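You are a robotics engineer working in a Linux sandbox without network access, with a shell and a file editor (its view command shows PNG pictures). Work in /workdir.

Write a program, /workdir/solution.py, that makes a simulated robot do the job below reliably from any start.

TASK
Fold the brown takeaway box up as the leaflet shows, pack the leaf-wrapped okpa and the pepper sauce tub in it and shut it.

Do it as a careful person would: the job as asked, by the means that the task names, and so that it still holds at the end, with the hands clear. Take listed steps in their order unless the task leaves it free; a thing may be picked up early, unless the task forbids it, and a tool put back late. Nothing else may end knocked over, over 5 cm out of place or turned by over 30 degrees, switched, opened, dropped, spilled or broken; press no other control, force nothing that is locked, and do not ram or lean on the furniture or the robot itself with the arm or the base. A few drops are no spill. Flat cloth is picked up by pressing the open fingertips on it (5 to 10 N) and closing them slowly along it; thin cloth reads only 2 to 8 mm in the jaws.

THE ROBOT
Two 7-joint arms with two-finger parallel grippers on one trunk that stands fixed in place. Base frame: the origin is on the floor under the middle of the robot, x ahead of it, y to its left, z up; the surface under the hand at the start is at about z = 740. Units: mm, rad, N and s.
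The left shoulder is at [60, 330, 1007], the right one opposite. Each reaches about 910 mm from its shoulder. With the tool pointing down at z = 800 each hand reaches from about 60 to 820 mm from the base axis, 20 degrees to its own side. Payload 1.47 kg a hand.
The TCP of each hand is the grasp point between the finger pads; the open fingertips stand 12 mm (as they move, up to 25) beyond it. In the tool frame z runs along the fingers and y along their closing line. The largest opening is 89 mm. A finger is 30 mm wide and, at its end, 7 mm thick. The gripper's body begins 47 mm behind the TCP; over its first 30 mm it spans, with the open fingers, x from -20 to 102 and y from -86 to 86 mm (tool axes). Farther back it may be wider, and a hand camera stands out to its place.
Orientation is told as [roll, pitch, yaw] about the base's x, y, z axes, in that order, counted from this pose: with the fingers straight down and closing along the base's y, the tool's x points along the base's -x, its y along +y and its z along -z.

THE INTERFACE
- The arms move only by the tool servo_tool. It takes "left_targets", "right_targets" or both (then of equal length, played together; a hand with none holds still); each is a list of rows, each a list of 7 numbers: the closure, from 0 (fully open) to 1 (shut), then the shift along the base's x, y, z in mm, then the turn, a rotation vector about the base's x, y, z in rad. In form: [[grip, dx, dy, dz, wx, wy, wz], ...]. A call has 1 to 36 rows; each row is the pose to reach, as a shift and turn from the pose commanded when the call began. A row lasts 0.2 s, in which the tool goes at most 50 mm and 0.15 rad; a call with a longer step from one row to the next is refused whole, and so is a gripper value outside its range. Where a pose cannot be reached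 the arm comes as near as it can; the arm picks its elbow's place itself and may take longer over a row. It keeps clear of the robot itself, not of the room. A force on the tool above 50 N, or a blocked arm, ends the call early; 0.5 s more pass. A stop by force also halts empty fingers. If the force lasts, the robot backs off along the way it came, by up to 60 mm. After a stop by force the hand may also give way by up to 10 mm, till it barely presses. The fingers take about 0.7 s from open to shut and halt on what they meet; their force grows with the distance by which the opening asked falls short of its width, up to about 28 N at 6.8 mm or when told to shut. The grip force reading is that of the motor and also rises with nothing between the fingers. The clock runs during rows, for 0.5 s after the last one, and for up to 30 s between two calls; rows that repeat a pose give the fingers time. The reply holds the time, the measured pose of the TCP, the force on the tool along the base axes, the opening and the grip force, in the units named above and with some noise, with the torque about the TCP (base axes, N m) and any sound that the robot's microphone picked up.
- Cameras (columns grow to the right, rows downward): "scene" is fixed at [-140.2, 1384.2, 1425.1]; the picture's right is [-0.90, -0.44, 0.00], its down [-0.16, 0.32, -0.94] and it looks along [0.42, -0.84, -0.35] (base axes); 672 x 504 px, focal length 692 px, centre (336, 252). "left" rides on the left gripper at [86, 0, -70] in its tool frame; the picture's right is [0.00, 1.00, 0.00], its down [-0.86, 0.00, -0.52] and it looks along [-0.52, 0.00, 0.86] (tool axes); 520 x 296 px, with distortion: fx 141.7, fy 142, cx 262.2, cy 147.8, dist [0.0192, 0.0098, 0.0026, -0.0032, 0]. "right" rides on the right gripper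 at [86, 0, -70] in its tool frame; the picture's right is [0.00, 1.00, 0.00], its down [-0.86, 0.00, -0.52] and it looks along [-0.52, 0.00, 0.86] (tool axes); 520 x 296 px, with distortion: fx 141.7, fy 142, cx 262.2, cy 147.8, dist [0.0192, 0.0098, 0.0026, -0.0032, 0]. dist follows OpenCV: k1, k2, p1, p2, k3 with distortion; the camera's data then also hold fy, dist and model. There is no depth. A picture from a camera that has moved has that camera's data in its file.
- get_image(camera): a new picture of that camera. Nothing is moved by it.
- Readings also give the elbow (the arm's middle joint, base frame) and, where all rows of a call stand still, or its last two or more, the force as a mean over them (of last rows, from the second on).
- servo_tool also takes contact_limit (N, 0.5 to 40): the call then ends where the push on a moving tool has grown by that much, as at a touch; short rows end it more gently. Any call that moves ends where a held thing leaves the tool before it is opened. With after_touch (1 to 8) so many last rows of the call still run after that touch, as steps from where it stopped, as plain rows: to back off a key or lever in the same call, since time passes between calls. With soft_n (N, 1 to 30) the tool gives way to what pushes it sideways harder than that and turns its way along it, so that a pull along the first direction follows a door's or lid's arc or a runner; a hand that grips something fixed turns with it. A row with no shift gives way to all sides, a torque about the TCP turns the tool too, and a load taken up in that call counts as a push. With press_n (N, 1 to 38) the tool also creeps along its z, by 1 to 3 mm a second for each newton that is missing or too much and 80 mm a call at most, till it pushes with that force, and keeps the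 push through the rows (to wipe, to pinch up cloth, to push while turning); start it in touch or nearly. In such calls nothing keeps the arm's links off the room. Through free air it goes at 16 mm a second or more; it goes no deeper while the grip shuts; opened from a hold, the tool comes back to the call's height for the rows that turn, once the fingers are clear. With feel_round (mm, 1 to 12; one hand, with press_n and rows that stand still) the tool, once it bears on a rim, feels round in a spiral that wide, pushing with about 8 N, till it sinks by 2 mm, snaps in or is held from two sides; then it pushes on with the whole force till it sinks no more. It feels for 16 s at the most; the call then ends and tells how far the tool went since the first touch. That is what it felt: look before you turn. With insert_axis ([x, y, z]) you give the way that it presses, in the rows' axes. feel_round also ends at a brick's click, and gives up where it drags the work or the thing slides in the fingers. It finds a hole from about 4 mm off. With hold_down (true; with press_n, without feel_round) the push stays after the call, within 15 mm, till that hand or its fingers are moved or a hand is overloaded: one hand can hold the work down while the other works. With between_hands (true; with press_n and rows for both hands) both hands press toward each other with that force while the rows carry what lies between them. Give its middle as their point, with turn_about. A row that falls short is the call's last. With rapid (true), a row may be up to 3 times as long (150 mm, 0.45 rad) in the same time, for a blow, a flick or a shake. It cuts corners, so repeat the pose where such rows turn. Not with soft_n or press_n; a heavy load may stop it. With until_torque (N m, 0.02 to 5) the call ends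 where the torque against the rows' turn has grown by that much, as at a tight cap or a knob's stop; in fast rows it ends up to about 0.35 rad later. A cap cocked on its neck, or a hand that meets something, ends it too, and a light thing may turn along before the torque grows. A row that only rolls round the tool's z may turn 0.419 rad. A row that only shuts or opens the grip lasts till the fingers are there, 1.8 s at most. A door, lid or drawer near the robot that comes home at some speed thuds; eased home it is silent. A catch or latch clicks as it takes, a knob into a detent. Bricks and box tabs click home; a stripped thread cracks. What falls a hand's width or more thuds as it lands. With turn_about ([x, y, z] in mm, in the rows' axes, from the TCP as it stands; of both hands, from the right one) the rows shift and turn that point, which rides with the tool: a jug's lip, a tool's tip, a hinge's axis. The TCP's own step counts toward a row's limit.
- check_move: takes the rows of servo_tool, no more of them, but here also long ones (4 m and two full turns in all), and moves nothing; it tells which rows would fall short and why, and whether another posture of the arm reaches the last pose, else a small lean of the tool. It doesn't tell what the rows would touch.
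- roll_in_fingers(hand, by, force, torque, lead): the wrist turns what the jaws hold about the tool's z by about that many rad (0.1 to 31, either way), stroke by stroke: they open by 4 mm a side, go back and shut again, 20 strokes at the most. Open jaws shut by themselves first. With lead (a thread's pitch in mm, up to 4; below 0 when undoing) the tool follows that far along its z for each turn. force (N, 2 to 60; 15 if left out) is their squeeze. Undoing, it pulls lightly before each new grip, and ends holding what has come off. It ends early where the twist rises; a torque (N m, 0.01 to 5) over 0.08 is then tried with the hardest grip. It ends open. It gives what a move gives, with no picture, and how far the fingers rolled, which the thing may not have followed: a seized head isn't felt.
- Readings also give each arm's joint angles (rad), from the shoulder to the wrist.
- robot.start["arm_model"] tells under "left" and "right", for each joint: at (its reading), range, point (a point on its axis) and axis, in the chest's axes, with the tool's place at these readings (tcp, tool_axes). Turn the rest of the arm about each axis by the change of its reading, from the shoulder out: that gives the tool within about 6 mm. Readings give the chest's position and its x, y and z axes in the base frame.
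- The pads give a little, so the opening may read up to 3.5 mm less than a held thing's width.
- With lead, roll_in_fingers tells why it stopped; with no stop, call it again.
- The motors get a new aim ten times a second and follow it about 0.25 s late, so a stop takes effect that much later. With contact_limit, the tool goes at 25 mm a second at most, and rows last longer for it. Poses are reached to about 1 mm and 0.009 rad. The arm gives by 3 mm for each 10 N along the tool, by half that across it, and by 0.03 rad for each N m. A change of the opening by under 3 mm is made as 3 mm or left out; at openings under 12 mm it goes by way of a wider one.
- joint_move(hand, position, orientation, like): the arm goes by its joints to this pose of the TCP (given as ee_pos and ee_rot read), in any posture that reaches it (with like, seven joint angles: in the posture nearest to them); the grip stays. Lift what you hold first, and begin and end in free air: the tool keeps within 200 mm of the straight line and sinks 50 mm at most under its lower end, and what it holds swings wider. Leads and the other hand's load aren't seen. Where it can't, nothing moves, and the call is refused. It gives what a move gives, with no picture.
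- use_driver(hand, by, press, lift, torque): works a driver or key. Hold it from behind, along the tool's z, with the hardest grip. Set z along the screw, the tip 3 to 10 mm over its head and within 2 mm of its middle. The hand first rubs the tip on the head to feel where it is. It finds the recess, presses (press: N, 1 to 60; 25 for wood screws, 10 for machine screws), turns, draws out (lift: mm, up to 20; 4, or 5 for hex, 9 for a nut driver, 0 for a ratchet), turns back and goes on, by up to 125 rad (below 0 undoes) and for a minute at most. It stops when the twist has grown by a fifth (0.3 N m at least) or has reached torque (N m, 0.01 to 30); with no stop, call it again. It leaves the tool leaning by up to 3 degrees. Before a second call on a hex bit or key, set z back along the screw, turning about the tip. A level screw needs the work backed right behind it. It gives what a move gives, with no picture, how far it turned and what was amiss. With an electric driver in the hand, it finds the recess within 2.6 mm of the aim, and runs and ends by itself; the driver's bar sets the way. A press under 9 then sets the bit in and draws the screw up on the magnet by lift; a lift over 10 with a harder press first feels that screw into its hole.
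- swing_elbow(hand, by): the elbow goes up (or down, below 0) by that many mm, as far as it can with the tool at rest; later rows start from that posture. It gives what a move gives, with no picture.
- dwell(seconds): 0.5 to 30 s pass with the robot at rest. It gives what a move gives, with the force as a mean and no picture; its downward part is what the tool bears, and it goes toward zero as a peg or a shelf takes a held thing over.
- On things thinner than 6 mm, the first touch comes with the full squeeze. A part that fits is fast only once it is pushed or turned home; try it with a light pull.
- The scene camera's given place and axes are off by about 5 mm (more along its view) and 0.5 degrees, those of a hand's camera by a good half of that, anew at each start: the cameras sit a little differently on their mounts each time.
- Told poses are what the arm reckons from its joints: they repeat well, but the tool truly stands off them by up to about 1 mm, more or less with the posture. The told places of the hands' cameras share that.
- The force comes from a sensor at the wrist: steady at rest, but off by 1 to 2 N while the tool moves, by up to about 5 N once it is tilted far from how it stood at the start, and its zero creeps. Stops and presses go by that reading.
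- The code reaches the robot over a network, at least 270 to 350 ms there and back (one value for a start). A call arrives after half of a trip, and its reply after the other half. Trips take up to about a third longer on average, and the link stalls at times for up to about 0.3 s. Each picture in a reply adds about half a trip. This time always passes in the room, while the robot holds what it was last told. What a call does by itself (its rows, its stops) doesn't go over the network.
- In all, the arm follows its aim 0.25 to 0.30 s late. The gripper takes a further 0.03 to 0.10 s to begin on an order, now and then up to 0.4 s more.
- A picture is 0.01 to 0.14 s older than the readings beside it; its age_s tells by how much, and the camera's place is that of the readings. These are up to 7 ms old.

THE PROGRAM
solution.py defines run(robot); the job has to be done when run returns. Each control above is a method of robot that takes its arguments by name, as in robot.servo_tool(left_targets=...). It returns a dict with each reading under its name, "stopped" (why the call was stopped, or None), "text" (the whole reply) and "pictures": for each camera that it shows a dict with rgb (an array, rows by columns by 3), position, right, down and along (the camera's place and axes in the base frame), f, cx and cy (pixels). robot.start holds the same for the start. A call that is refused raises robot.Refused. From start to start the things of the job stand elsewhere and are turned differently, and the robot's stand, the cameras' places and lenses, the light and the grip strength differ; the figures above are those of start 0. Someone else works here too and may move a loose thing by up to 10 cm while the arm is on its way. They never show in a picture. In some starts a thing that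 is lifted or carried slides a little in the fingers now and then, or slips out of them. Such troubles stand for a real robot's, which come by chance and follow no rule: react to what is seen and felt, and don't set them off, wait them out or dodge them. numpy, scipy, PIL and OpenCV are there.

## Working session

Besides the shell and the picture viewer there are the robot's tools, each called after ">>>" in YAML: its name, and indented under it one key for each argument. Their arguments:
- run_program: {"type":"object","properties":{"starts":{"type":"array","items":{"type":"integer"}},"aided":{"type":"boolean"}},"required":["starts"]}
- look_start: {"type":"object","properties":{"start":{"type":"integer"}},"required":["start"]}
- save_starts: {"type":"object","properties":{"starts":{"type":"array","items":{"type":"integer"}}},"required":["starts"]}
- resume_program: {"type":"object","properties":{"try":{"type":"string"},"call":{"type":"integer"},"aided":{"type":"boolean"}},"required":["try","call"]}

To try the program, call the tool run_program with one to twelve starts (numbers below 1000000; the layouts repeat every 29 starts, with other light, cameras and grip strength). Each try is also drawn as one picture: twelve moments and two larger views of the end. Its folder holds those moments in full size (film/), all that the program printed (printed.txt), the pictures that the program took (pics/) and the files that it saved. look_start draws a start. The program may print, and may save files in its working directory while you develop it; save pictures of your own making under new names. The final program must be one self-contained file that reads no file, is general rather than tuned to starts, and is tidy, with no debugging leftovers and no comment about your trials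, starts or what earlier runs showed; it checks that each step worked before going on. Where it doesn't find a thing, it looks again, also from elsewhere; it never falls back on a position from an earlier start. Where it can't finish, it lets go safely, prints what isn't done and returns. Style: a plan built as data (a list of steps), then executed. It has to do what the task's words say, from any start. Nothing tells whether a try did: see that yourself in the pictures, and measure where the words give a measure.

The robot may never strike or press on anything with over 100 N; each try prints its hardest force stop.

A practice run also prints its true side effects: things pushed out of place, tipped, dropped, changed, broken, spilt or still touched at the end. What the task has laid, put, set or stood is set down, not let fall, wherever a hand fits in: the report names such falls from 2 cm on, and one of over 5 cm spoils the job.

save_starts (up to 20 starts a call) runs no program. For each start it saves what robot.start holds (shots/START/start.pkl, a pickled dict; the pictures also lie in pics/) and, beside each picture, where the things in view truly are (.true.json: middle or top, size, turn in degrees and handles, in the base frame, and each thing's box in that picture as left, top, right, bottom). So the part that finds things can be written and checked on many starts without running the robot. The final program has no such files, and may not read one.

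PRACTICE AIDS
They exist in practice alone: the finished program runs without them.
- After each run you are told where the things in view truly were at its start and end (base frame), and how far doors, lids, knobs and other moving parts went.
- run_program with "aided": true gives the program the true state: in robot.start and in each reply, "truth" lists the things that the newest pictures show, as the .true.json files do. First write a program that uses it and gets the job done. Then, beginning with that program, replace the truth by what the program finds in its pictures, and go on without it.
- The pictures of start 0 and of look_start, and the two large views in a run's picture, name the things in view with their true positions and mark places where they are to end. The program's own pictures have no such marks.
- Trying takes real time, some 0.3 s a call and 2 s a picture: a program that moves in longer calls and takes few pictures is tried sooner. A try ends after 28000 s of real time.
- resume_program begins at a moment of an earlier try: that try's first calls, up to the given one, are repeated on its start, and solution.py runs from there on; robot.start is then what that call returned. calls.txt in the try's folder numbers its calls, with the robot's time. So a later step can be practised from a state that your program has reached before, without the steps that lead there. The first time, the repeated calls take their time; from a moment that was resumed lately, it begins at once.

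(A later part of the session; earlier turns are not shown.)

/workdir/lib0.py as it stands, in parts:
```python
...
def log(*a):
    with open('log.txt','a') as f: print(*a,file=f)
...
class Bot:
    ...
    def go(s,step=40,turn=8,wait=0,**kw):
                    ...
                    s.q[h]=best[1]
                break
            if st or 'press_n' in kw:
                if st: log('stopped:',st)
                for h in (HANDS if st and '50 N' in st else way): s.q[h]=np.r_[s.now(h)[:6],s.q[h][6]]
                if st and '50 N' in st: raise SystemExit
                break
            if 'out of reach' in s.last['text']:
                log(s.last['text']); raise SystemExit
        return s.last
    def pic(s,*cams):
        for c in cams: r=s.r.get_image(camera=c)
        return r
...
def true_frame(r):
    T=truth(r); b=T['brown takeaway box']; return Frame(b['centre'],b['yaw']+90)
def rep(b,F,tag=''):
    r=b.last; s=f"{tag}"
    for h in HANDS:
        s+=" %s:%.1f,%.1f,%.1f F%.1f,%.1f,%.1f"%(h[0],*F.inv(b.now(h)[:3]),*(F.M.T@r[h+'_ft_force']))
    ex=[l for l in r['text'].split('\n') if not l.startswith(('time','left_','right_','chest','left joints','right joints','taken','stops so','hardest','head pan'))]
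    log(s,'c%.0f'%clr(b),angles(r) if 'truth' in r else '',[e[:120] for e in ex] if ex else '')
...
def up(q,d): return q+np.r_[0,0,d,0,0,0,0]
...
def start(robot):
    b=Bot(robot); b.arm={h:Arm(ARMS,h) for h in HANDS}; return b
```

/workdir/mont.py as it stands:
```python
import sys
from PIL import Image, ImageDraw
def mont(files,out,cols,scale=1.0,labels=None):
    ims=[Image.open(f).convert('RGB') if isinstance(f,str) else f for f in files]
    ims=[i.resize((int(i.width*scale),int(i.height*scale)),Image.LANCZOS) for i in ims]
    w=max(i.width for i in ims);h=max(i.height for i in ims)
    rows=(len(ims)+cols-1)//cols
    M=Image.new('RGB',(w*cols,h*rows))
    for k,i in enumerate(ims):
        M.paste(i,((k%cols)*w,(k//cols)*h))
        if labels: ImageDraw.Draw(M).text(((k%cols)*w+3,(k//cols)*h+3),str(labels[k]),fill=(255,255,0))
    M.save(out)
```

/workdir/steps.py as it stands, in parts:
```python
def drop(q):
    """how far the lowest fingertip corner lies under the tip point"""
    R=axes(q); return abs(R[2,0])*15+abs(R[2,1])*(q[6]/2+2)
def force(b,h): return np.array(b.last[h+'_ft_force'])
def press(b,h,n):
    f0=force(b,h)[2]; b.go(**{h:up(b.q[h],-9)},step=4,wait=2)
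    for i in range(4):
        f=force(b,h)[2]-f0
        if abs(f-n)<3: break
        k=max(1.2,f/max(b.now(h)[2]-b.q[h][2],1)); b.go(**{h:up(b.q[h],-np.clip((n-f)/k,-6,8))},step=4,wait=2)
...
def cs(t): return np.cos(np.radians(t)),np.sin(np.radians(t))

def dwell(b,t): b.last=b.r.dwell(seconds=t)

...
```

```bash
cd /workdir; ./L | cut -c1-190
```

```text
/workdir/runs/029_start20/
hold l:-0.4,199.8,200.5 F0.4,0.3,-0.1 r:2.4,-44.2,3.3 F-8.5,-3.8,23.3 c236  box=412,224,741,-59,t0 
 down-0.6 l:0.1,125.5,2.8 F0.2,0.7,2.2 r:1.1,-45.1,3.3 F-7.4,-2.7,22.7 c100  box=412,224,741,-59,t0 
 in5.7 l:0.1,117.5,2.3 F-0.1,10.2,7.4 r:1.4,-45.2,3.3 F-7.0,-2.6,22.5 c92  box=412,224,741,-59,t0 
 up l:-0.1,115.9,15.2 F3.6,9.4,-2.1 r:1.4,-45.4,3.3 F-7.2,-2.9,22.8 c89 LS=15 box=412,224,741,-59,t0 
 arc35 l:-0.2,109.0,29.4 F1.7,10.3,1.1 r:1.7,-45.6,3.3 F-6.8,-2.8,22.7 c81 LS=33 box=412,224,741,-59,t0 
 back l:0.0,120.6,3.5 F-0.1,0.2,-0.4 r:1.7,-45.5,3.3 F-6.5,-2.5,22.6 c96 LS=9 box=413,224,741,-59,t0 
 arc52 l:-0.1,99.7,31.9 F-0.0,9.8,4.5 r:2.5,-46.9,3.2 F-6.0,-4.1,22.4 c72 LS=48 box=414,223,741,-58,t0 
 over l:1.4,38.9,32.7 F-1.4,8.1,8.9 r:3.1,-47.0,3.2 F-4.9,-3.6,22.0 c40 LBE=-28 LFE=-28 LS=147 box=414,223,741,-59,t0 
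 off l:-0.1,80.2,43.3 F0.5,0.2,0.2 r:3.0,-46.9,3.3 F-4.8,-3.4,22.2 c57 LBE=-13 LFE=-13 LS=87 box=414,223,741,-59,t0 
done l:0.6,79.7,172.4 F0.2,0.2,0.0 r:-1.4,-46.2,118.6 F-0.4,-0.1,0.0 c58 LBE=-13 LFE=-13 LS=87 box=413,222,741,-59,t0 
pinch l:0.5,92.0,18.1 F-0.3,1.2,4.6 r:-1.5,-218.6,149.8 F-0.4,-0.0,-0.2 c227 LBE=-13 LFE=-13 LS=87 box=413,222,741,-59,t0 
moved l:0.3,91.7,19.1 F-0.4,0.6,0.0 r:68.6,-211.3,149.9 F-0.4,-0.2,0.0 c228 LBE=-13 LFE=-13 LS=87 box=419,230,742,-80,t0 
hold l:0.2,44.5,2.8 F-9.2,3.8,24.9 r:69.2,-212.1,150.2 F-0.5,-0.4,-0.4 c211 LBE=-13 LFE=-13 LS=87 box=420,229,741,-80,t0 
 down-0.9 l:0.5,45.3,3.0 F-7.0,2.7,23.0 r:-0.4,-126.0,2.4 F0.7,0.4,1.7 c70 LBE=-13 LFE=-13 LS=87 box=421,229,741,-80,t0 
 in7.6 l:1.0,45.3,3.0 F-5.9,2.7,21.9 r:0.1,-118.1,1.9 F-2.8,-9.0,5.5 c62 LBE=-13 LFE=-13 LS=87 box=421,229,741,-80,t0 
 up l:1.2,45.5,3.0 F-6.2,3.0,22.3 r:0.1,-117.1,12.3 F0.6,-7.3,-2.1 c59 LBE=-13 LFE=-13 LS=87 RS=12 box=421,229,741,-80,t0 
 arc35 l:1.5,45.8,3.0 F-5.0,3.6,21.4 r:0.7,-111.2,26.6 F-1.4,-9.8,0.5 c52 LBE=-13 LFE=-13 LS=87 RS=29 box=421,230,741,-80,t0 
 back l:1.4,45.8,3.1 F-4.9,3.1,21.5 r:-0.3,-120.7,3.5 F-0.5,-0.2,0.0 c67 LBE=-13 LFE=-13 LS=87 RS=9 box=421,230,741,-80,t0 
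 arc52 l:2.1,46.2,3.2 F-3.4,4.3,20.8 r:1.3,-104.0,31.4 F-2.2,-10.5,3.8 c44 LBE=-13 LFE=-13 LS=87 RS=43 box=422,231,741,-80,t0 
 over l:2.5,46.4,3.2 F-2.5,4.3,19.6 r:0.8,-38.6,34.3 F-2.4,-6.3,7.2 c8 LBE=-13 LFE=-13 LS=87 RBE=-26 RFE=-26 RS=146 box=422,231,741,-80,t0 
 off l:2.5,46.3,3.2 F-3.2,3.8,20.4 r:-0.1,-79.7,43.5 F-0.3,-0.1,-0.1 c25 LBE=-13 LFE=-13 LS=87 RBE=-12 RFE=-12 RS=86 box=422,231,741,-80,t0 
done l:-0.8,45.9,128.8 F-0.2,0.4,0.4 r:0.5,-80.1,172.2 F-0.4,-0.0,-0.2 c25 LBE=-13 LFE=-13 LS=87 RBE=-12 RFE=-12 RS=86 box=422,231,741,-80,t0 
pinch l:0.2,91.8,18.1 F-0.8,0.6,2.0 r:-2.7,-170.5,149.1 F-0.5,-0.0,-0.1 c179 LBE=-13 LFE=-13 LS=87 RBE=-12 RFE=-12 RS=86 box=422,231,742,-80,t0 
 ear l:0.6,91.7,17.9 F-0.7,0.5,6.1 r:-51.3,-67.4,27.4 F-0.5,0.6,-0.2 c64 LBE=-13 LFE=-13 LS=87 RBE=-12 RFE=146 RS=72 box=423,231,741,-80,t0 
 off l:0.5,91.8,17.9 F-1.1,1.2,7.4 r:-83.0,-52.0,87.8 F-0.7,-0.1,-0.3 c81 LBE=-13 LFE=-13 LS=87 RBE=-12 RFE=85 RS=72 box=422,231,741,-80,t0 
 ear l:0.2,91.6,17.9 F0.7,-0.4,1.2 r:51.4,-67.9,27.2 F-0.4,0.5,0.2 c64 LBE=-13 LFE=-13 LS=87 RBE=148 RFE=85 RS=73 box=422,230,742,-80,t0 
 off l:0.3,91.7,17.9 F-0.9,1.0,2.9 r:82.5,-51.1,87.4 F-0.6,-0.3,0.1 c80 LBE=-13 LFE=-13 LS=87 RBE=88 RFE=85 RS=73 box=422,231,742,-80,t0 
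done l:-0.1,98.7,137.4 F0.3,0.7,0.0 r:82.9,-51.5,127.8 F-0.6,-0.3,-0.4 c74 LBE=-13 LFE=-13 LS=87 RBE=88 RFE=85 RS=73 box=422,231,742,-80,t0 
pinch l:-0.1,98.5,137.3 F0.0,0.2,-0.1 r:0.8,-91.9,17.8 F-1.3,-0.8,2.3 c97 LBE=-13 LFE=-13 LS=87 RBE=88 RFE=85 RS=87 box=422,232,741,-80,t0 
 ear l:-51.0,67.8,27.4 F-0.8,0.0,0.3 r:0.2,-93.0,17.7 F0.3,0.7,1.4 c66 LBE=-13 LFE=149 LS=73 RBE=88 RFE=85 RS=87 box=422,232,742,-80,t0 
 off l:-83.0,51.2,88.7 F-0.0,0.4,-0.2 r:0.1,-93.1,17.8 F-1.2,-1.1,2.8 c81 LBE=-13 LFE=88 LS=73 RBE=88 RFE=85 RS=87 box=422,231,742,-80,t0 
 ear l:50.9,68.0,27.0 F0.8,0.3,0.3 r:0.0,-92.9,17.8 F-2.2,-0.4,3.3 c66 LBE=151 LFE=88 LS=73 RBE=88 RFE=85 RS=87 box=421,231,741,-80,t0 
 off l:81.8,52.3,88.3 F-0.8,0.6,-0.1 r:0.2,-93.0,17.8 F-0.8,-0.5,3.4 c82 LBE=89 LFE=88 LS=73 RBE=88 RFE=85 RS=87 box=422,231,741,-80,t0 
done l:82.5,50.6,127.6 F0.1,0.2,0.0 r:-0.2,-99.1,138.5 F-0.6,-0.1,-0.1 c75 LBE=89 LFE=88 LS=73 RBE=88 RFE=85 RS=87 box=422,232,741,-80,t0 
pinch l:0.3,92.3,17.5 F0.2,0.3,0.3 r:-0.5,-160.0,139.4 F-1.1,-0.2,-0.3 c170 LBE=89 LFE=88 LS=87 RBE=88 RFE=85 RS=87 box=422,232,742,-80,t0 
moved l:-0.3,91.8,18.5 F0.4,0.5,-0.1 r:-63.5,-126.6,139.4 F-0.9,-0.0,-0.3 c146 LBE=89 LFE=88 LS=87 RBE=88 RFE=85 RS=87 box=489,210,742,-80,t0 
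hold l:35.3,-0.1,3.2 F-7.6,5.7,26.8 r:-191.4,-58.5,130.1 F-0.8,0.0,-0.3 c136 LBE=89 LFE=88 LS=87 RBE=88 RFE=85 RS=87 box=490,209,741,-80,t0 
 down-0.4 l:36.1,-0.9,3.2 F-6.3,4.9,26.1 r:-166.4,0.0,2.3 F-1.9,-0.8,2.0 c106 LBE=89 LFE=88 LS=87 RBE=88 RFE=85 RS=87 box=491,209,741,-80,t0 
 in12.6 l:38.2,-1.3,3.2 F-1.5,3.0,23.3 r:-155.0,1.0,2.2 F-11.0,-3.1,5.8 c94 LBE=89 LFE=88 LS=87 RBE=88 RFE=85 RS=87 box=493,209,741,-80,t0 
 up l:39.1,-1.2,2.9 F-0.5,2.4,22.8 r:-153.5,0.7,13.8 F-8.2,-0.6,0.3 c90 FW=3 IW=3 LBE=89 LFE=88 LS=87 RBE=88 RFE=85 RS=87 WT=3 box=494,209,741,-80,t0 
kink l:41.0,-1.2,3.4 F3.1,1.5,21.1 r:-118.1,1.4,50.9 F-6.8,-3.2,7.7 c57 IW=50 LBE=89 LFE=88 LS=87 RBE=88 RFE=85 RS=87 WT=23 box=496,209,741,-80,t0 
off l:41.0,-1.2,3.4 F2.7,1.7,21.6 r:-169.9,0.2,72.1 F-0.2,-0.3,-0.3 c92 IW=21 LBE=89 LFE=88 LS=87 RBE=88 RFE=85 RS=87 WT=7 box=496,209,741,-80,t0 
 a30 l:35.0,-0.1,3.4 F2.5,1.5,21.5 r:-164.7,-0.2,35.0 F-1.6,-0.0,-1.0 c97 FW=11 IW=32 LBE=89 LFE=88 LS=87 RBE=88 RFE=85 RS=87 WT=15 box=496,209,741,-80,t0 
 a60 l:35.0,-0.1,3.4 F2.3,1.3,21.9 r:-127.8,-0.5,70.2 F-2.3,-0.2,-1.0 c102 FW=37 IW=38 LBE=89 LFE=88 LS=87 RBE=88 RFE=85 RS=87 WT=18 box=496,209,741,-80,t0 
 a90 l:35.0,-0.1,3.4 F2.0,1.7,21.8 r:-94.0,0.2,79.4 F-2.2,-0.2,1.6 c70 FW=66 IW=39 LBE=89 LFE=88 LS=87 RBE=88 RFE=86 RS=86 WT=18 box=496,209,741,-80,t0 
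 roll1 l:35.0,-0.1,3.4 F2.4,1.3,21.5 r:-78.1,0.0,70.6 F-0.8,-0.2,3.0 c43 FW=87 IW=40 LBE=89 LFE=89 LS=87 RBE=87 RFE=89 RS=86 WT=19 box=496,209,741,-80,t0 
 roll2 l:35.0,-0.1,3.4 F2.7,1.1,21.4 r:-67.7,0.5,58.5 F-2.0,-0.3,4.2 c33 FW=90 IW=50 LBE=89 LFE=90 LS=87 RBE=87 RFE=91 RS=86 WT=25 box=496,209,741,-80,t0 
 be0 gap47.9 l:35.0,-0.1,3.4 F2.6,1.3,21.8 r:-56.2,0.5,47.6 F-1.8,-0.5,3.9 c21 FW=90 IW=59 LBE=89 LFE=91 LS=87 RBE=87 RFE=91 RS=86 WT=33 box=496,209,741,-80,t0 
 be15 gap45.6 l:34.9,-0.2,3.4 F2.4,1.4,21.7 r:-57.1,0.2,42.0 F-1.4,-0.6,5.2 c13 FW=90 IW=69 LBE=89 LFE=91 LS=87 RBE=87 RFE=92 RS=86 WT=37 box=496,209,741,-80,t0 
stopped: stopped in row 4 (right hand): the held thing left the tool; the commanded pose is now the measured one
 be30 gap41.2 l:35.1,-0.2,4.3 F-0.2,1.3,3.3 r:-57.7,0.3,35.5 F-0.3,0.6,2.0 c9 FW=90 IW=85 LBE=89 LFE=90 LS=87 RBE=87 RFE=91 RS=86 WT=34 box=496,209,741,-80,t0 ['stopped in row 4 (right hand)
stopped: stopped in row 5 (right hand): the held thing left the tool; the commanded pose is now the measured one
 be45 gap35.3 l:35.2,-0.3,4.6 F0.0,0.8,1.3 r:-60.6,0.3,27.7 F-1.0,0.2,1.6 c13 FW=90 IW=99 LBE=89 LFE=90 LS=87 RBE=87 RFE=90 RS=86 WT=34 box=496,209,741,-80,t0 ['stopped in row 5 (right hand)
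stopped: stopped in row 3 (right hand): the held thing left the tool; the commanded pose is now the measured one
 be60 gap29.1 l:35.1,-0.2,4.7 F0.2,0.7,0.1 r:-61.3,0.7,27.0 F0.7,-0.0,2.1 c12 FW=88 IW=110 LBE=89 LFE=89 LS=87 RBE=87 RFE=89 RS=86 WT=32 box=498,211,741,-80,t0 ['stopped in row 3 (right hand
 be75 gap22.1 l:35.1,-0.1,4.7 F-0.2,0.4,0.1 r:-70.7,0.1,17.5 F-0.5,0.1,1.1 c14 FW=90 IW=125 LBE=89 LFE=90 LS=87 RBE=87 RFE=90 RS=87 WT=34 box=492,209,742,-80,t0 
 shut gap9.2 l:35.1,-0.1,4.7 F0.2,0.7,0.0 r:-74.2,1.1,14.8 F-2.1,-0.4,3.9 c16 FW=91 IW=123 LBE=89 LFE=90 LS=88 RBE=87 RFE=90 RS=88 WT=56 box=495,211,742,-80,t0 
 open l:35.1,-0.1,4.7 F-0.3,0.5,0.2 r:-74.3,-0.0,12.6 F-0.2,-0.1,0.1 c16 FW=86 IW=100 LBE=89 LFE=89 LS=88 RBE=87 RFE=89 RS=88 WT=38 box=483,208,741,-80,t0 
done l:35.4,0.3,134.5 F-0.1,0.7,-0.4 r:-131.4,-40.2,131.8 F-0.7,0.2,-0.4 c71 BW=3 FW=72 IW=104 LBE=88 LFE=88 LS=90 L=16 RBE=87 RFE=88 RS=90 WT=17 box=416,156,824,-80,t27 
```

```bash
cd /workdir; tail -22 runs/029_start20/calls.txt | tr '\n' ';'
python - <<'E'
from mont import mont
import glob
f=sorted(glob.glob('runs/029_start20/pics/1*.png')); print(f)
mont(f[:1]+sorted(glob.glob('runs/029_start20/film/*'))[-3:],'v/a.png',2,1)
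E
```

```text
120 307.8 s servo_tool;121 309.4 s servo_tool;122 311.8 s servo_tool;123 315.2 s servo_tool;124 318.1 s servo_tool;125 320.2 s servo_tool;126 322.1 s servo_tool;127 323.9 s servo_tool;128 324.4 s get_image;129 326.6 s servo_tool;130 328.4 s servo_tool;131 330.6 s servo_tool;132 332.8 s servo_tool;133 334.4 s servo_tool;134 336.8 s servo_tool;135 339.1 s servo_tool;136 341.6 s servo_tool;137 344.0 s servo_tool;138 345.7 s servo_tool;139 346.1 s get_image;140 346.8 s get_image;141 347.3 s get_image;['runs/029_start20/pics/162_right.png', 'runs/029_start20/pics/174_scene.png', 'runs/029_start20/pics/175_left.png', 'runs/029_start20/pics/176_right.png']
```

View /workdir/v/a.png

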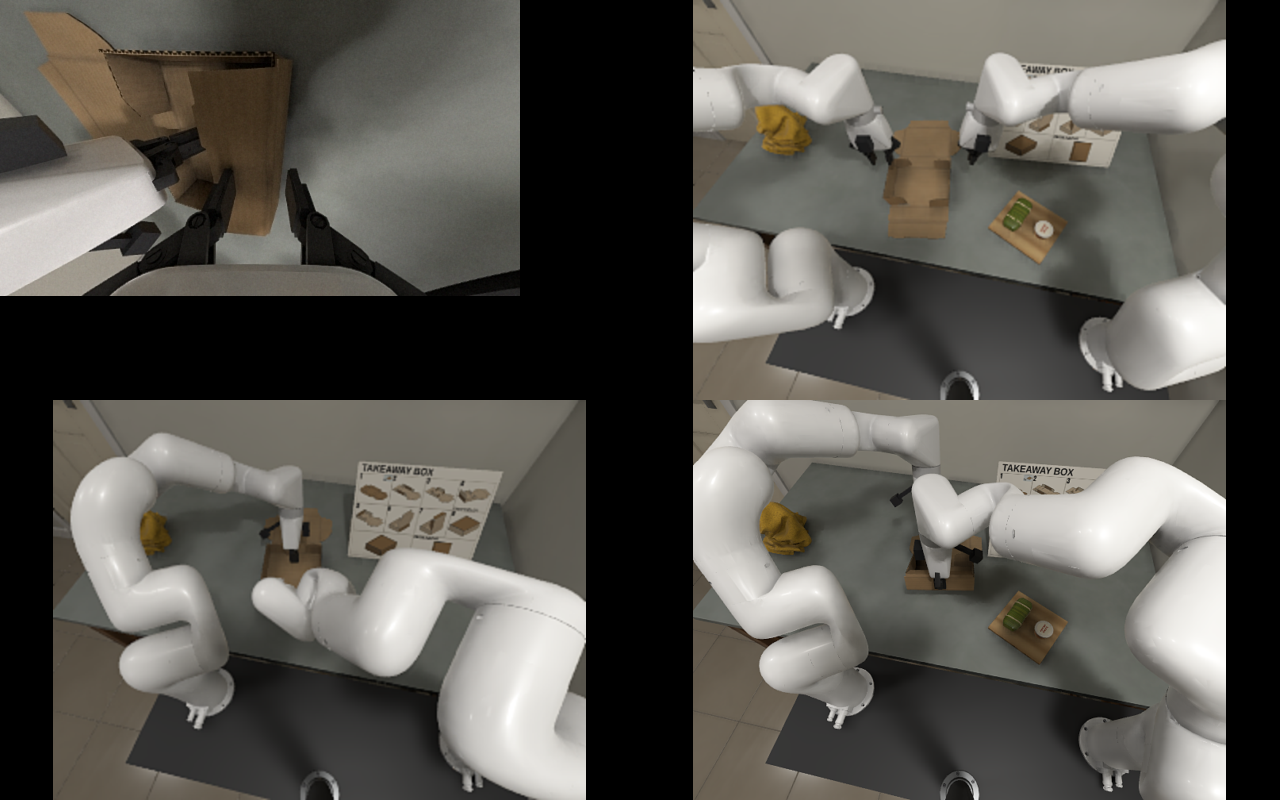

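```bash
cd /workdir; cat > e.py <<'E'
def run(robot):
    b=start(robot); F=true_frame(b.last); h='right'; rep(b,F,'start'); b.q[h][6]=0
    q=b.q[h].copy()
    for k in range(1,6):
        b.go(right=up(q,-2.2*k),wait=2); rep(b,F,f'drag{k} gap{b.last["right_finger_gap"]}')
    q=b.q[h].copy(); q[6]=22; b.go(right=up(q,8),wait=4); rep(b,F,f'open gap{b.last["right_finger_gap"]}')
E
./B
```

```text
(no output)
```

>>> resume_program:
  try: "029_start20"
  call: 135
  aided: true

```text
start 20: the program ran to its end; ended at 349 s after 6 calls; force stops 0; side effects: order box is still touched; order box front is still touched; order box inner is still touched; picture: runs/030_start20/film.png
truly, at the start (base frame, mm): brown takeaway box middle [411.0, 222.0, 741.0], turned -59.0 degrees; leaf-wrapped okpa middle [367.0, -87.0, 765.0], turned -25.0 degrees; brown takeaway box inside top [412.0, 223.0, 743.0], turned -59.0 degrees; pepper sauce tub middle [326.0, -164.0, 764.0], turned -28.0 degrees; serving board middle [347.0, -124.0, 744.0], turned -28.0 degrees; brown takeaway box right front ear middle [383.0, 69.0, 741.0], turned to -0.0 degrees (shut 90.0, open 0.0); box leaflet middle [703.0, -167.0, 873.0], turned -86.0 degrees; brown takeaway box right side middle [471.0, 122.0, 741.0], turned to 0.0 degrees (shut 90.0, open 0.0); brown takeaway box front wall middle [323.0, 170.0, 741.0], turned to -0.0 degrees (shut 90.0, open 0.0); brown takeaway box back wall middle [498.0, 275.0, 741.0], turned to -0.0 degrees (shut 90.0, open 0.0); brown takeaway box left side middle [350.0, 322.0, 741.0], turned to 0.0 degrees (shut 90.0, open 0.0); brown takeaway box wall top middle [299.0, 155.0, 741.0], turned to -0.0 degrees (shut 90.0,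 open 0.0); brown takeaway box left front ear middle [263.0, 269.0, 741.0], turned to -0.0 degrees (shut 90.0, open 0.0); brown takeaway box left back ear middle [437.0, 374.0, 741.0], turned to 0.0 degrees (shut 90.0, open 0.0); brown takeaway box inner wall middle [275.0, 140.0, 741.0], turned to -0.0 degrees (shut 90.0, open 0.0); brown takeaway box right back ear middle [557.0, 175.0, 741.0], turned to 0.0 degrees (shut 90.0, open 0.0)
truly, at the end (base frame, mm): brown takeaway box middle [488.0, 211.0, 744.0], turned -81.0 degrees; leaf-wrapped okpa middle [367.0, -87.0, 765.0], turned -25.0 degrees; brown takeaway box inside top [490.0, 211.0, 745.0], turned -81.0 degrees; pepper sauce tub middle [326.0, -164.0, 764.0], turned -28.0 degrees; brown takeaway box inner wall middle [425.0, 200.0, 776.0], turned to 116.4 degrees (shut 90.0, open 0.0); brown takeaway box front wall middle [413.0, 199.0, 771.0], turned to 89.7 degrees (shut 90.0, open 0.0); brown takeaway box wall top middle [417.0, 199.0, 798.0], turned to 49.3 degrees (shut 90.0, open 0.0); brown takeaway box back wall middle [589.0, 228.0, 741.0], turned to 1.7 degrees (shut 90.0, open 0.0); brown takeaway box right front ear middle [427.0, 137.0, 772.0], turned to 89.6 degrees (shut 90.0, open 0.0); brown takeaway box right back ear middle [573.0, 160.0, 768.0], turned to 87.1 degrees (shut 90.0, open 0.0); brown takeaway box left front ear middle [406.0, 261.0, 772.0], turned to 89.6 degrees (shut 90.0, open 0.0); brown takeaway box left back ear middle [551.0, 287.0, 768.0], turned to 88.8 degrees (shut 90.0, open 0.0); brown takeaway box right side middle [504.0, 120.0, 769.0], turned to 87.9 degrees (shut 90.0, open 0.0); brown takeaway box left side middle [474.0, 302.0, 769.0], turned to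 87.9 degrees (shut 90.0, open 0.0); brown takeaway box lid middle [684.0, 244.0, 741.0], turned to -0.0 degrees (shut 90.0, open 0.0); brown takeaway box right lid wing middle [704.0, 139.0, 742.0], turned to 0.2 degrees (shut 90.0, open 0.0)
truly, parts that move: brown takeaway box right front ear turns from 90 (shut) to 0 (open) degrees: -0 at the start, -26.2 to 148.1 on the way, 89.6 at the end; brown takeaway box right side turns from 90 (shut) to 0 (open) degrees: 0 at the start, 0 to 145.6 on the way, 87.9 at the end; brown takeaway box front wall turns from 90 (shut) to 0 (open) degrees: -0 at the start, -0.1 to 90.6 on the way, 89.7 at the end; brown takeaway box back wall turns from 90 (shut) to 0 (open) degrees: -0 at the start, -0.1 to 1.7 on the way, 1.7 at the end; brown takeaway box left side turns from 90 (shut) to 0 (open) degrees: 0 at the start, 0 to 146.7 on the way, 87.9 at the end; brown takeaway box wall top turns from 90 (shut) to 0 (open) degrees: -0 at the start, -0 to 60.1 on the way, 49.3 at the end; brown takeaway box left front ear turns from 90 (shut) to 0 (open) degrees: -0 at the start, -27.9 to 151.6 on the way, 89.6 at the end; brown takeaway box left back ear turns from 90 (shut) to 0 (open) degrees: 0 at the start, -27.9 to 153.7 on the way, 88.8 at the end
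```

```bash
cd /workdir; ./L | cut -c1-250
```

```text
/workdir/runs/030_start20/
start l:35.7,-2.4,4.6 F0.2,0.7,0.0 r:-73.5,-0.9,14.8 F-2.1,-0.4,3.9 c16 FW=91 IW=123 LBE=89 LFE=90 LS=88 RBE=87 RFE=90 RS=88 WT=56 box=495,211,742,-80,t0 
drag1 gap9.2 l:35.6,-2.5,4.7 F-0.1,0.5,0.0 r:-73.4,-0.8,14.6 F-3.5,-1.8,7.3 c16 FW=90 IW=121 LBE=89 LFE=90 LS=88 RBE=87 RFE=90 RS=88 WT=59 box=495,211,742,-80,t0 
drag2 gap9.2 l:35.6,-2.5,4.7 F-0.3,0.9,-0.2 r:-72.9,-0.5,14.5 F-4.2,-2.4,10.1 c15 FW=90 IW=120 LBE=89 LFE=90 LS=88 RBE=87 RFE=90 RS=88 WT=59 box=495,211,742,-80,t0 
drag3 gap9.2 l:35.5,-2.5,4.7 F-0.2,0.6,-0.1 r:-72.8,-0.3,14.4 F-4.8,-3.4,13.0 c15 FW=90 IW=120 LBE=89 LFE=90 LS=88 RBE=87 RFE=90 RS=88 WT=60 box=495,211,742,-80,t0 
drag4 gap9.2 l:35.5,-2.5,4.7 F-0.3,0.7,-0.1 r:-72.8,-0.3,14.4 F-6.0,-3.5,15.6 c14 FW=90 IW=120 LBE=89 LFE=90 LS=88 RBE=87 RFE=90 RS=88 WT=60 box=495,211,742,-80,t0 
drag5 gap9.2 l:35.4,-2.5,4.8 F-0.1,0.5,-0.2 r:-72.4,-0.2,14.3 F-7.0,-4.6,18.5 c15 FW=90 IW=119 LBE=89 LFE=90 LS=88 RBE=87 RFE=90 RS=88 WT=60 box=496,212,742,-80,t0 
open gap20.4 l:36.3,-1.9,5.4 F1.5,1.2,1.9 r:-74.5,-2.1,9.2 F-2.5,-0.3,0.0 c17 BW=2 FW=90 IW=116 LBE=89 LFE=90 LS=88 RBE=87 RFE=90 RS=88 WT=49 box=488,211,744,-81,t2 
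```

```bash
cd /workdir; cat > e.py <<'E'
def run(robot):
    b=start(robot); F=true_frame(b.last); h='right'; rep(b,F,'start'); b.q[h][6]=0
    q=F(-73.2,55,54,yaw=270,lean=(0,22)); q=up(q,drop(q))
    b.go(left=[up(b.q['left'],20),F(35,20,100,yaw=270,lean=(15,15)),up(q,40),up(q,8)],wait=2); rep(b,F,'above')
    for k in range(0,8):
        b.go(left=up(q,-2.5*k),wait=2); rep(b,F,f'press{k} gap{b.last["right_finger_gap"]}')
        if force(b,'left')[2]>25: break
    for g in (14,17,20,30):
        p=b.q[h].copy(); p[6]=g; b.go(right=p,wait=4); rep(b,F,f'open gap{b.last["right_finger_gap"]}')
    b.go(left=up(q,30),wait=2); rep(b,F,'off'); b.pic('right')
E
./B
```

```text
(no output)
```

>>> resume_program:
  try: "029_start20"
  call: 135
  aided: true

```text
start 20: the program ran to its end; ended at 342 s after 1 calls; force stops 0; side effects: order box front is still touched; order box inner is still touched; picture: runs/031_start20/film.png
truly, at the start (base frame, mm): brown takeaway box middle [411.0, 222.0, 741.0], turned -59.0 degrees; leaf-wrapped okpa middle [367.0, -87.0, 765.0], turned -25.0 degrees; brown takeaway box inside top [412.0, 223.0, 743.0], turned -59.0 degrees; pepper sauce tub middle [326.0, -164.0, 764.0], turned -28.0 degrees; serving board middle [347.0, -124.0, 744.0], turned -28.0 degrees; brown takeaway box right front ear middle [383.0, 69.0, 741.0], turned to -0.0 degrees (shut 90.0, open 0.0); box leaflet middle [703.0, -167.0, 873.0], turned -86.0 degrees; brown takeaway box right side middle [471.0, 122.0, 741.0], turned to 0.0 degrees (shut 90.0, open 0.0); brown takeaway box front wall middle [323.0, 170.0, 741.0], turned to -0.0 degrees (shut 90.0, open 0.0); brown takeaway box back wall middle [498.0, 275.0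, 741.0], turned to -0.0 degrees (shut 90.0, open 0.0); brown takeaway box left side middle [350.0, 322.0, 741.0], turned to 0.0 degrees (shut 90.0, open 0.0); brown takeaway box wall top middle [299.0, 155.0, 741.0], turned to -0.0 degrees (shut 90.0, open 0.0); brown takeaway box left front ear middle [263.0, 269.0, 741.0], turned to -0.0 degrees (shut 90.0, open 0.0); brown takeaway box left back ear middle [437.0, 374.0, 741.0], turned to 0.0 degrees (shut 90.0, open 0.0); brown takeaway box inner wall middle [275.0, 140.0, 741.0], turned to -0.0 degrees (shut 90.0, open 0.0); brown takeaway box right back ear middle [557.0, 175.0, 741.0], turned to 0.0 degrees (shut 90.0, open 0.0)
truly, at the end (base frame, mm): brown takeaway box middle [495.0, 210.0, 742.0], turned -80.0 degrees; leaf-wrapped okpa middle [367.0, -87.0, 765.0], turned -25.0 degrees; brown takeaway box inside top [497.0, 211.0, 743.0], turned -80.0 degrees; pepper sauce tub middle [326.0, -164.0, 764.0], turned -28.0 degrees; brown takeaway box inner wall middle [426.0, 198.0, 770.0], turned to 120.2 degrees (shut 90.0, open 0.0); brown takeaway box front wall middle [420.0, 197.0, 767.0], turned to 90.5 degrees (shut 90.0, open 0.0); brown takeaway box wall top middle [423.0, 198.0, 793.0], turned to 59.2 degrees (shut 90.0, open 0.0); brown takeaway box right front ear middle [434.0, 136.0, 768.0], turned to 90.0 degrees (shut 90.0, open 0.0); brown takeaway box left front ear middle [412.0, 260.0, 768.0], turned to 90.0 degrees (shut 90.0, open 0.0); brown takeaway box left side middle [479.0, 302.0, 767.0], turned to 87.8 degrees (shut 90.0, open 0.0); brown takeaway box right side middle [511.0, 119.0, 767.0], turned to 87.7 degrees (shut 90.0, open 0.0); brown takeaway box left back ear middle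 [557.0, 287.0, 768.0], turned to 88.9 degrees (shut 90.0, open 0.0); brown takeaway box right back ear middle [580.0, 160.0, 768.0], turned to 87.3 degrees (shut 90.0, open 0.0); brown takeaway box back wall middle [596.0, 228.0, 742.0], turned to -0.4 degrees (shut 90.0, open 0.0); brown takeaway box lid middle [691.0, 244.0, 742.0], turned to 0.1 degrees (shut 90.0, open 0.0); brown takeaway box left lid wing middle [676.0, 350.0, 742.0], turned to 0.2 degrees (shut 90.0, open 0.0)
truly, parts that move: brown takeaway box right front ear turns from 90 (shut) to 0 (open) degrees: -0 at the start, -0 to 90 on the way, 90 at the end; brown takeaway box right side turns from 90 (shut) to 0 (open) degrees: 0 at the start, 0 to 87.7 on the way, 87.7 at the end; brown takeaway box front wall turns from 90 (shut) to 0 (open) degrees: -0 at the start, -0 to 90.6 on the way, 90.5 at the end; brown takeaway box back wall turns from 90 (shut) to 0 (open) degrees: -0 at the start, -0.4 to -0 on the way, -0.4 at the end; brown takeaway box left side turns from 90 (shut) to 0 (open) degrees: 0 at the start, 0 to 87.8 on the way, 87.8 at the end; brown takeaway box wall top turns from 90 (shut) to 0 (open) degrees: -0 at the start, -0 to 59.2 on the way, 59.2 at the end; brown takeaway box left front ear turns from 90 (shut) to 0 (open) degrees: -0 at the start, -0 to 90 on the way, 90 at the end; brown takeaway box left back ear turns from 90 (shut) to 0 (open) degrees: 0 at the start, 0 to 88.9 on the way, 88.9 at the end
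```

```bash
cd /workdir; ./L | cut -c1-250 | sed 's/LBE.*RS=[0-9]*//'
```

```text
/workdir/runs/031_start20/
start l:35.7,-2.4,4.6 F0.2,0.7,0.0 r:-73.5,-0.9,14.8 F-2.1,-0.4,3.9 c16 FW=91 IW=123  WT=56 box=495,211,742,-80,t0 
time: 341.5
left_ee_pos: [449.7, 256.1, 862.5]
left_ee_rot: [-0.091, -0.344, -1.382]
left_ft_force: [0.4, 0.8, 0.2]
left_ft_torque: [-0.03, 0.06, -0.03]
left_finger_gap: 0.0
left_finger_force: 22.3
left_joint angles: [-1.707, 0.375, 1.747, 2.477, -0.019, 0.74, 1.81]
left_elbow: [98.0, 435.1, 1283.0]
left hand out of reach, approached as far as the arm can: row 7 (row 7: the arm would meet the other arm; short by 39.0 mm and 0.087 rad)
right_ee_pos: [423.5, 197.2, 779.5]
right_ee_rot: [0.005, -0.002, 1.743]
right_ft_force: [-1.2, -0.4, 3.9]
right_ft_torque: [0.07, -0.03, 0.01]
right_finger_gap: 9.2
right_finger_force: 20.6
right_joint angles: [1.171, 0.819, -0.281, 1.426, 0.26, 0.935, 2.218]
right_elbow: [170.3, -107.0, 1170.2]
left joints allow a turn about the tool's z of: [0.0, -1.571]
chest position: [-0.0, -0.0, 1006.9]
chest axes: [[1.0, 0.0001, 0.0], [-0.0001, 1.0, 0.0], [0.0, 0.0, 1.0]]
head pan, tilt: [0.199, 1.038]
```

```bash
cd /workdir; python - <<'E'
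s=open('lib0.py').read()
s=s.replace("log(s.last['text']); raise SystemExit","log([l for l in s.last['text'].split('\\n') if 'reach' in l]); raise SystemExit")
open('lib0.py','w').write(s)
E
cat > e.py <<'E'
def run(robot):
    b=start(robot); F=true_frame(b.last); h='right'; rep(b,F,'start'); b.q[h][6]=0
    T=lambda u,w,lean=10,gap=0: F(u,0,w,yaw=-270,lean=(-lean,0),gap=gap)
    for u,w,l in ((-100,78,20),(-80,78,15),(-66,72,10),(-64,66,10),(-65,61,10),(-66,57,10),(-67,53,10),(-67,50,10),(-67,47,10),(-67,44,10)):
        b.go(right=T(u,w,l),step=5,wait=2); rep(b,F,f'{u},{w}')
        if force(b,h)[2]>30: break
    dwell(b,8); rep(b,F,'dwell')
    b.go(right=T(-66,60),step=5,wait=2); rep(b,F,'up')
E
./B
```

```text
(no output)
```

>>> resume_program:
  try: "029_start20"
  call: 124
  aided: true

```text
start 20: the program ran to its end; ended at 347 s after 12 calls; force stops 0; side effects: order box is still touched; order box inner is still touched; picture: runs/032_start20/film.png
truly, at the start (base frame, mm): brown takeaway box middle [411.0, 222.0, 741.0], turned -59.0 degrees; leaf-wrapped okpa middle [367.0, -87.0, 765.0], turned -25.0 degrees; brown takeaway box inside top [412.0, 223.0, 743.0], turned -59.0 degrees; pepper sauce tub middle [326.0, -164.0, 764.0], turned -28.0 degrees; serving board middle [347.0, -124.0, 744.0], turned -28.0 degrees; brown takeaway box right front ear middle [383.0, 69.0, 741.0], turned to -0.0 degrees (shut 90.0, open 0.0); box leaflet middle [703.0, -167.0, 873.0], turned -86.0 degrees; brown takeaway box right side middle [471.0, 122.0, 741.0], turned to 0.0 degrees (shut 90.0, open 0.0); brown takeaway box front wall middle [323.0, 170.0, 741.0], turned to -0.0 degrees (shut 90.0, open 0.0); brown takeaway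 box back wall middle [498.0, 275.0, 741.0], turned to -0.0 degrees (shut 90.0, open 0.0); brown takeaway box left side middle [350.0, 322.0, 741.0], turned to 0.0 degrees (shut 90.0, open 0.0); brown takeaway box wall top middle [299.0, 155.0, 741.0], turned to -0.0 degrees (shut 90.0, open 0.0); brown takeaway box left front ear middle [263.0, 269.0, 741.0], turned to -0.0 degrees (shut 90.0, open 0.0); brown takeaway box left back ear middle [437.0, 374.0, 741.0], turned to 0.0 degrees (shut 90.0, open 0.0); brown takeaway box inner wall middle [275.0, 140.0, 741.0], turned to -0.0 degrees (shut 90.0, open 0.0); brown takeaway box right back ear middle [557.0, 175.0, 741.0], turned to 0.0 degrees (shut 90.0, open 0.0)
truly, at the end (base frame, mm): brown takeaway box middle [496.0, 209.0, 741.0], turned -80.0 degrees; leaf-wrapped okpa middle [367.0, -87.0, 765.0], turned -25.0 degrees; brown takeaway box inside top [497.0, 210.0, 743.0], turned -80.0 degrees; pepper sauce tub middle [326.0, -164.0, 764.0], turned -28.0 degrees; brown takeaway box inner wall middle [426.0, 198.0, 798.0], turned to 85.6 degrees (shut 90.0, open 0.0); brown takeaway box wall top middle [402.0, 194.0, 792.0], turned to 18.5 degrees (shut 90.0, open 0.0); brown takeaway box front wall middle [411.0, 195.0, 765.0], turned to 68.7 degrees (shut 90.0, open 0.0); brown takeaway box back wall middle [596.0, 226.0, 741.0], turned to 0.2 degrees (shut 90.0, open 0.0); brown takeaway box left back ear middle [557.0, 285.0, 768.0], turned to 89.1 degrees (shut 90.0, open 0.0); brown takeaway box right back ear middle [580.0, 158.0, 768.0], turned to 87.4 degrees (shut 90.0, open 0.0); brown takeaway box right front ear middle [432.0, 134.0, 768.0], turned to 87.3 degrees (shut 90.0, open 0.0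); brown takeaway box left front ear middle [412.0, 259.0, 768.0], turned to 88.0 degrees (shut 90.0, open 0.0); brown takeaway box left side middle [480.0, 301.0, 767.0], turned to 87.7 degrees (shut 90.0, open 0.0); brown takeaway box right side middle [511.0, 118.0, 767.0], turned to 87.1 degrees (shut 90.0, open 0.0); brown takeaway box lid middle [691.0, 242.0, 742.0], turned to -0.1 degrees (shut 90.0, open 0.0); brown takeaway box left lid wing middle [677.0, 347.0, 742.0], turned to 0.2 degrees (shut 90.0, open 0.0)
truly, parts that move: brown takeaway box right front ear turns from 90 (shut) to 0 (open) degrees: -0 at the start, -26.2 to 148.1 on the way, 87.3 at the end; brown takeaway box right side turns from 90 (shut) to 0 (open) degrees: 0 at the start, 0 to 145.6 on the way, 87.1 at the end; brown takeaway box front wall turns from 90 (shut) to 0 (open) degrees: -0 at the start, -0.1 to 76.4 on the way, 68.7 at the end; brown takeaway box back wall turns from 90 (shut) to 0 (open) degrees: -0 at the start, -0 to 0.6 on the way, 0.2 at the end; brown takeaway box left side turns from 90 (shut) to 0 (open) degrees: 0 at the start, 0 to 146.7 on the way, 87.7 at the end; brown takeaway box wall top turns from 90 (shut) to 0 (open) degrees: -0 at the start, -0 to 24.2 on the way, 18.5 at the end; brown takeaway box left front ear turns from 90 (shut) to 0 (open) degrees: -0 at the start, -27.9 to 151.6 on the way, 88 at the end; brown takeaway box left back ear turns from 90 (shut) to 0 (open) degrees: 0 at the start, -27.9 to 153.7 on the way, 89.1 at the end
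```

```bash
cd /workdir; ./L | cut -c1-250 | sed 's/LBE=[0-9]*//;s/RBE=[0-9]*//'
```

```text
/workdir/runs/032_start20/
start l:34.8,-0.4,3.2 F2.3,1.3,21.9 r:-127.7,-0.3,70.3 F-2.3,-0.2,-1.0 c102 FW=37 IW=38  LFE=88 LS=87  RFE=85 RS=87 WT=18 box=496,209,741,-80,t0 
-100,78 l:34.8,-0.4,3.2 F2.7,1.5,21.7 r:-99.4,0.4,77.9 F-2.2,-0.6,1.1 c89 FW=54 IW=42  LFE=88 LS=87  RFE=85 RS=86 WT=20 box=496,209,741,-80,t0 
-80,78 l:34.8,-0.4,3.2 F2.6,1.5,21.7 r:-79.0,0.6,78.9 F-2.3,-0.8,3.5 c59 FW=67 IW=44  LFE=88 LS=87  RFE=87 RS=86 WT=21 box=496,209,741,-80,t0 
-66,72 l:34.8,-0.4,3.2 F2.5,1.4,21.5 r:-64.4,0.6,74.4 F-1.4,-1.0,3.9 c38 FW=76 IW=49  LFE=88 LS=87  RFE=88 RS=86 WT=23 box=496,209,741,-80,t0 
-64,66 l:34.8,-0.4,3.2 F2.4,1.5,21.6 r:-61.8,0.6,69.3 F-0.7,-0.3,4.9 c38 FW=76 IW=57  LFE=88 LS=87  RFE=88 RS=86 WT=24 box=496,209,741,-80,t0 
-65,61 l:34.7,-0.4,3.2 F2.3,1.4,21.8 r:-62.6,0.8,63.8 F-1.1,-0.2,4.8 c38 FW=73 IW=69  LFE=88 LS=87  RFE=87 RS=86 WT=24 box=496,209,741,-80,t0 
-66,57 l:34.7,-0.5,3.2 F2.2,1.4,21.7 r:-63.7,0.7,60.3 F-1.1,-0.2,5.0 c39 FW=72 IW=78  LFE=88 LS=87  RFE=87 RS=86 WT=24 box=496,209,741,-80,t0 
-67,53 l:34.7,-0.5,3.2 F2.5,1.3,21.7 r:-65.0,0.6,56.2 F-1.1,-0.8,5.2 c39 FW=70 IW=87  LFE=88 LS=87  RFE=87 RS=86 WT=24 box=496,209,741,-80,t0 
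-67,50 l:34.7,-0.5,3.2 F2.5,1.4,21.7 r:-64.5,0.9,54.8 F-1.7,-1.5,7.0 c39 FW=70 IW=90  LFE=88 LS=87  RFE=87 RS=86 WT=24 box=496,209,741,-80,t0 
-67,47 l:34.7,-0.5,3.2 F2.5,1.5,21.7 r:-64.0,0.9,53.6 F-0.9,-1.6,9.0 c38 FW=71 IW=92  LFE=88 LS=87  RFE=87 RS=87 WT=24 box=496,209,741,-80,t0 
-67,44 l:34.7,-0.5,3.2 F2.6,1.5,21.4 r:-63.2,0.9,51.7 F-0.7,-1.5,10.1 c37 FW=72 IW=96  LFE=88 LS=88  RFE=88 RS=88 WT=24 box=496,209,741,-80,t0 
dwell l:34.6,-0.5,3.2 F2.2,1.4,21.5 r:-62.8,0.9,51.1 F0.4,-0.5,8.7 c35 FW=73 IW=98  LFE=88 LS=90  RFE=88 RS=90 WT=24 box=496,209,741,-80,t0 
up l:34.6,-0.5,3.2 F2.1,1.5,21.9 r:-65.2,0.5,60.1 F-1.7,0.4,1.1 c39 FW=69 IW=86  LFE=88 LS=88  RFE=87 RS=87 WT=19 box=496,209,741,-80,t0 
```

```bash
cd /workdir
cat >> steps.py <<'E'
def vee(F,u,w,lean,gap):
    """inner fingertip's pad edge at (u,w)"""
    c,s=cs(lean); return F(u-gap/2*c,0,w-gap/2*s,yaw=-270,lean=(-lean,0),gap=gap)
E
cat > e.py <<'E'
def run(robot):
    b=start(robot); F=true_frame(b.last); h='right'; rep(b,F,'start')
    V=lambda u,w,lean=30,gap=0: vee(F,u,w,lean,gap)
    b.go(right=[V(-208,70),V(-208,6)],wait=2)
    b.go(right=[V(-178,6),V(-168,16)],step=5); rep(b,F,'in')
    b.go(right=[V(-150,24),V(-134,30,35,14)],step=5); rep(b,F,'in2')
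    for a in (45,60,75,88,96):
        b.go(right=V(-76.6-60*cs(a)[0]-3,1.4+60*cs(a)[1],35,14),step=5,wait=1); rep(b,F,f'a{a}')
    for u,w in ((-69,58),(-65,54),(-62,50),(-61,46),(-61,42),(-61,38),(-62,34)):
        b.go(right=V(u,w,35,14),step=3,wait=2); rep(b,F,f'{u},{w}')
        if np.linalg.norm(force(b,h))>30: break
    dwell(b,8); rep(b,F,'dwell'); b.pic('right')
E
./B
```

```text
(no output)
```

>>> resume_program:
  try: "029_start20"
  call: 121
  aided: true

```text
start 20: the program ran to its end; ended at 348 s after 17 calls; force stops 0; side effects: order box is still touched; order box front is still touched; order box inner is still touched; picture: runs/033_start20/film.png
truly, at the start (base frame, mm): brown takeaway box middle [411.0, 222.0, 741.0], turned -59.0 degrees; leaf-wrapped okpa middle [367.0, -87.0, 765.0], turned -25.0 degrees; brown takeaway box inside top [412.0, 223.0, 743.0], turned -59.0 degrees; pepper sauce tub middle [326.0, -164.0, 764.0], turned -28.0 degrees; serving board middle [347.0, -124.0, 744.0], turned -28.0 degrees; brown takeaway box right front ear middle [383.0, 69.0, 741.0], turned to -0.0 degrees (shut 90.0, open 0.0); box leaflet middle [703.0, -167.0, 873.0], turned -86.0 degrees; brown takeaway box right side middle [471.0, 122.0, 741.0], turned to 0.0 degrees (shut 90.0, open 0.0); brown takeaway box front wall middle [323.0, 170.0, 741.0], turned to -0.0 degrees (shut 90.0, open 0.0); brown takeaway box back wall middle [498.0, 275.0, 741.0], turned to -0.0 degrees (shut 90.0, open 0.0); brown takeaway box left side middle [350.0, 322.0, 741.0], turned to 0.0 degrees (shut 90.0, open 0.0); brown takeaway box wall top middle [299.0, 155.0, 741.0], turned to -0.0 degrees (shut 90.0, open 0.0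); brown takeaway box left front ear middle [263.0, 269.0, 741.0], turned to -0.0 degrees (shut 90.0, open 0.0); brown takeaway box left back ear middle [437.0, 374.0, 741.0], turned to 0.0 degrees (shut 90.0, open 0.0); brown takeaway box inner wall middle [275.0, 140.0, 741.0], turned to -0.0 degrees (shut 90.0, open 0.0); brown takeaway box right back ear middle [557.0, 175.0, 741.0], turned to 0.0 degrees (shut 90.0, open 0.0)
truly, at the end (base frame, mm): brown takeaway box middle [496.0, 210.0, 741.0], turned -81.0 degrees; leaf-wrapped okpa middle [367.0, -87.0, 765.0], turned -25.0 degrees; brown takeaway box inside top [497.0, 210.0, 743.0], turned -81.0 degrees; pepper sauce tub middle [326.0, -164.0, 764.0], turned -28.0 degrees; brown takeaway box wall top middle [433.0, 199.0, 793.0], turned to 33.6 degrees (shut 90.0, open 0.0); brown takeaway box inner wall middle [460.0, 204.0, 796.0], turned to 40.7 degrees (shut 90.0, open 0.0); brown takeaway box front wall middle [426.0, 198.0, 766.0], turned to 102.6 degrees (shut 90.0, open 0.0); brown takeaway box back wall middle [596.0, 226.0, 741.0], turned to 0.1 degrees (shut 90.0, open 0.0); brown takeaway box left back ear middle [556.0, 294.0, 774.0], turned to 89.1 degrees (shut 90.0, open 0.0); brown takeaway box right back ear middle [581.0, 150.0, 774.0], turned to 87.4 degrees (shut 90.0, open 0.0); brown takeaway box right front ear middle [461.0, 119.0, 770.0], turned to 145.9 degrees (shut 90.0, open 0.0); brown takeaway box left front ear middle [434.0, 285.0, 770.0], turned to 145.8 degrees (shut 90.0, open 0.0); brown takeaway box left side middle [479.0, 308.0, 765.0], turned to 71.1 degrees (shut 90.0, open 0.0); brown takeaway box right side middle [512.0, 111.0, 765.0], turned to 71.0 degrees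 (shut 90.0, open 0.0); brown takeaway box lid middle [691.0, 242.0, 742.0], turned to -0.1 degrees (shut 90.0, open 0.0); brown takeaway box left lid wing middle [677.0, 347.0, 742.0], turned to 0.2 degrees (shut 90.0, open 0.0)
truly, parts that move: brown takeaway box right front ear turns from 90 (shut) to 0 (open) degrees: -0 at the start, -26.2 to 148.1 on the way, 145.9 at the end; brown takeaway box right side turns from 90 (shut) to 0 (open) degrees: 0 at the start, 0 to 145.6 on the way, 71 at the end; brown takeaway box front wall turns from 90 (shut) to 0 (open) degrees: -0 at the start, -0.1 to 102.6 on the way, 102.6 at the end; brown takeaway box back wall turns from 90 (shut) to 0 (open) degrees: -0 at the start, -0 to 0.6 on the way, 0.1 at the end; brown takeaway box left side turns from 90 (shut) to 0 (open) degrees: 0 at the start, 0 to 146.7 on the way, 71.1 at the end; brown takeaway box wall top turns from 90 (shut) to 0 (open) degrees: -0 at the start, -0 to 33.6 on the way, 33.6 at the end; brown takeaway box left front ear turns from 90 (shut) to 0 (open) degrees: -0 at the start, -27.9 to 151.6 on the way, 145.8 at the end; brown takeaway box left back ear turns from 90 (shut) to 0 (open) degrees: 0 at the start, -27.9 to 153.7 on the way, 89.1 at the end
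```

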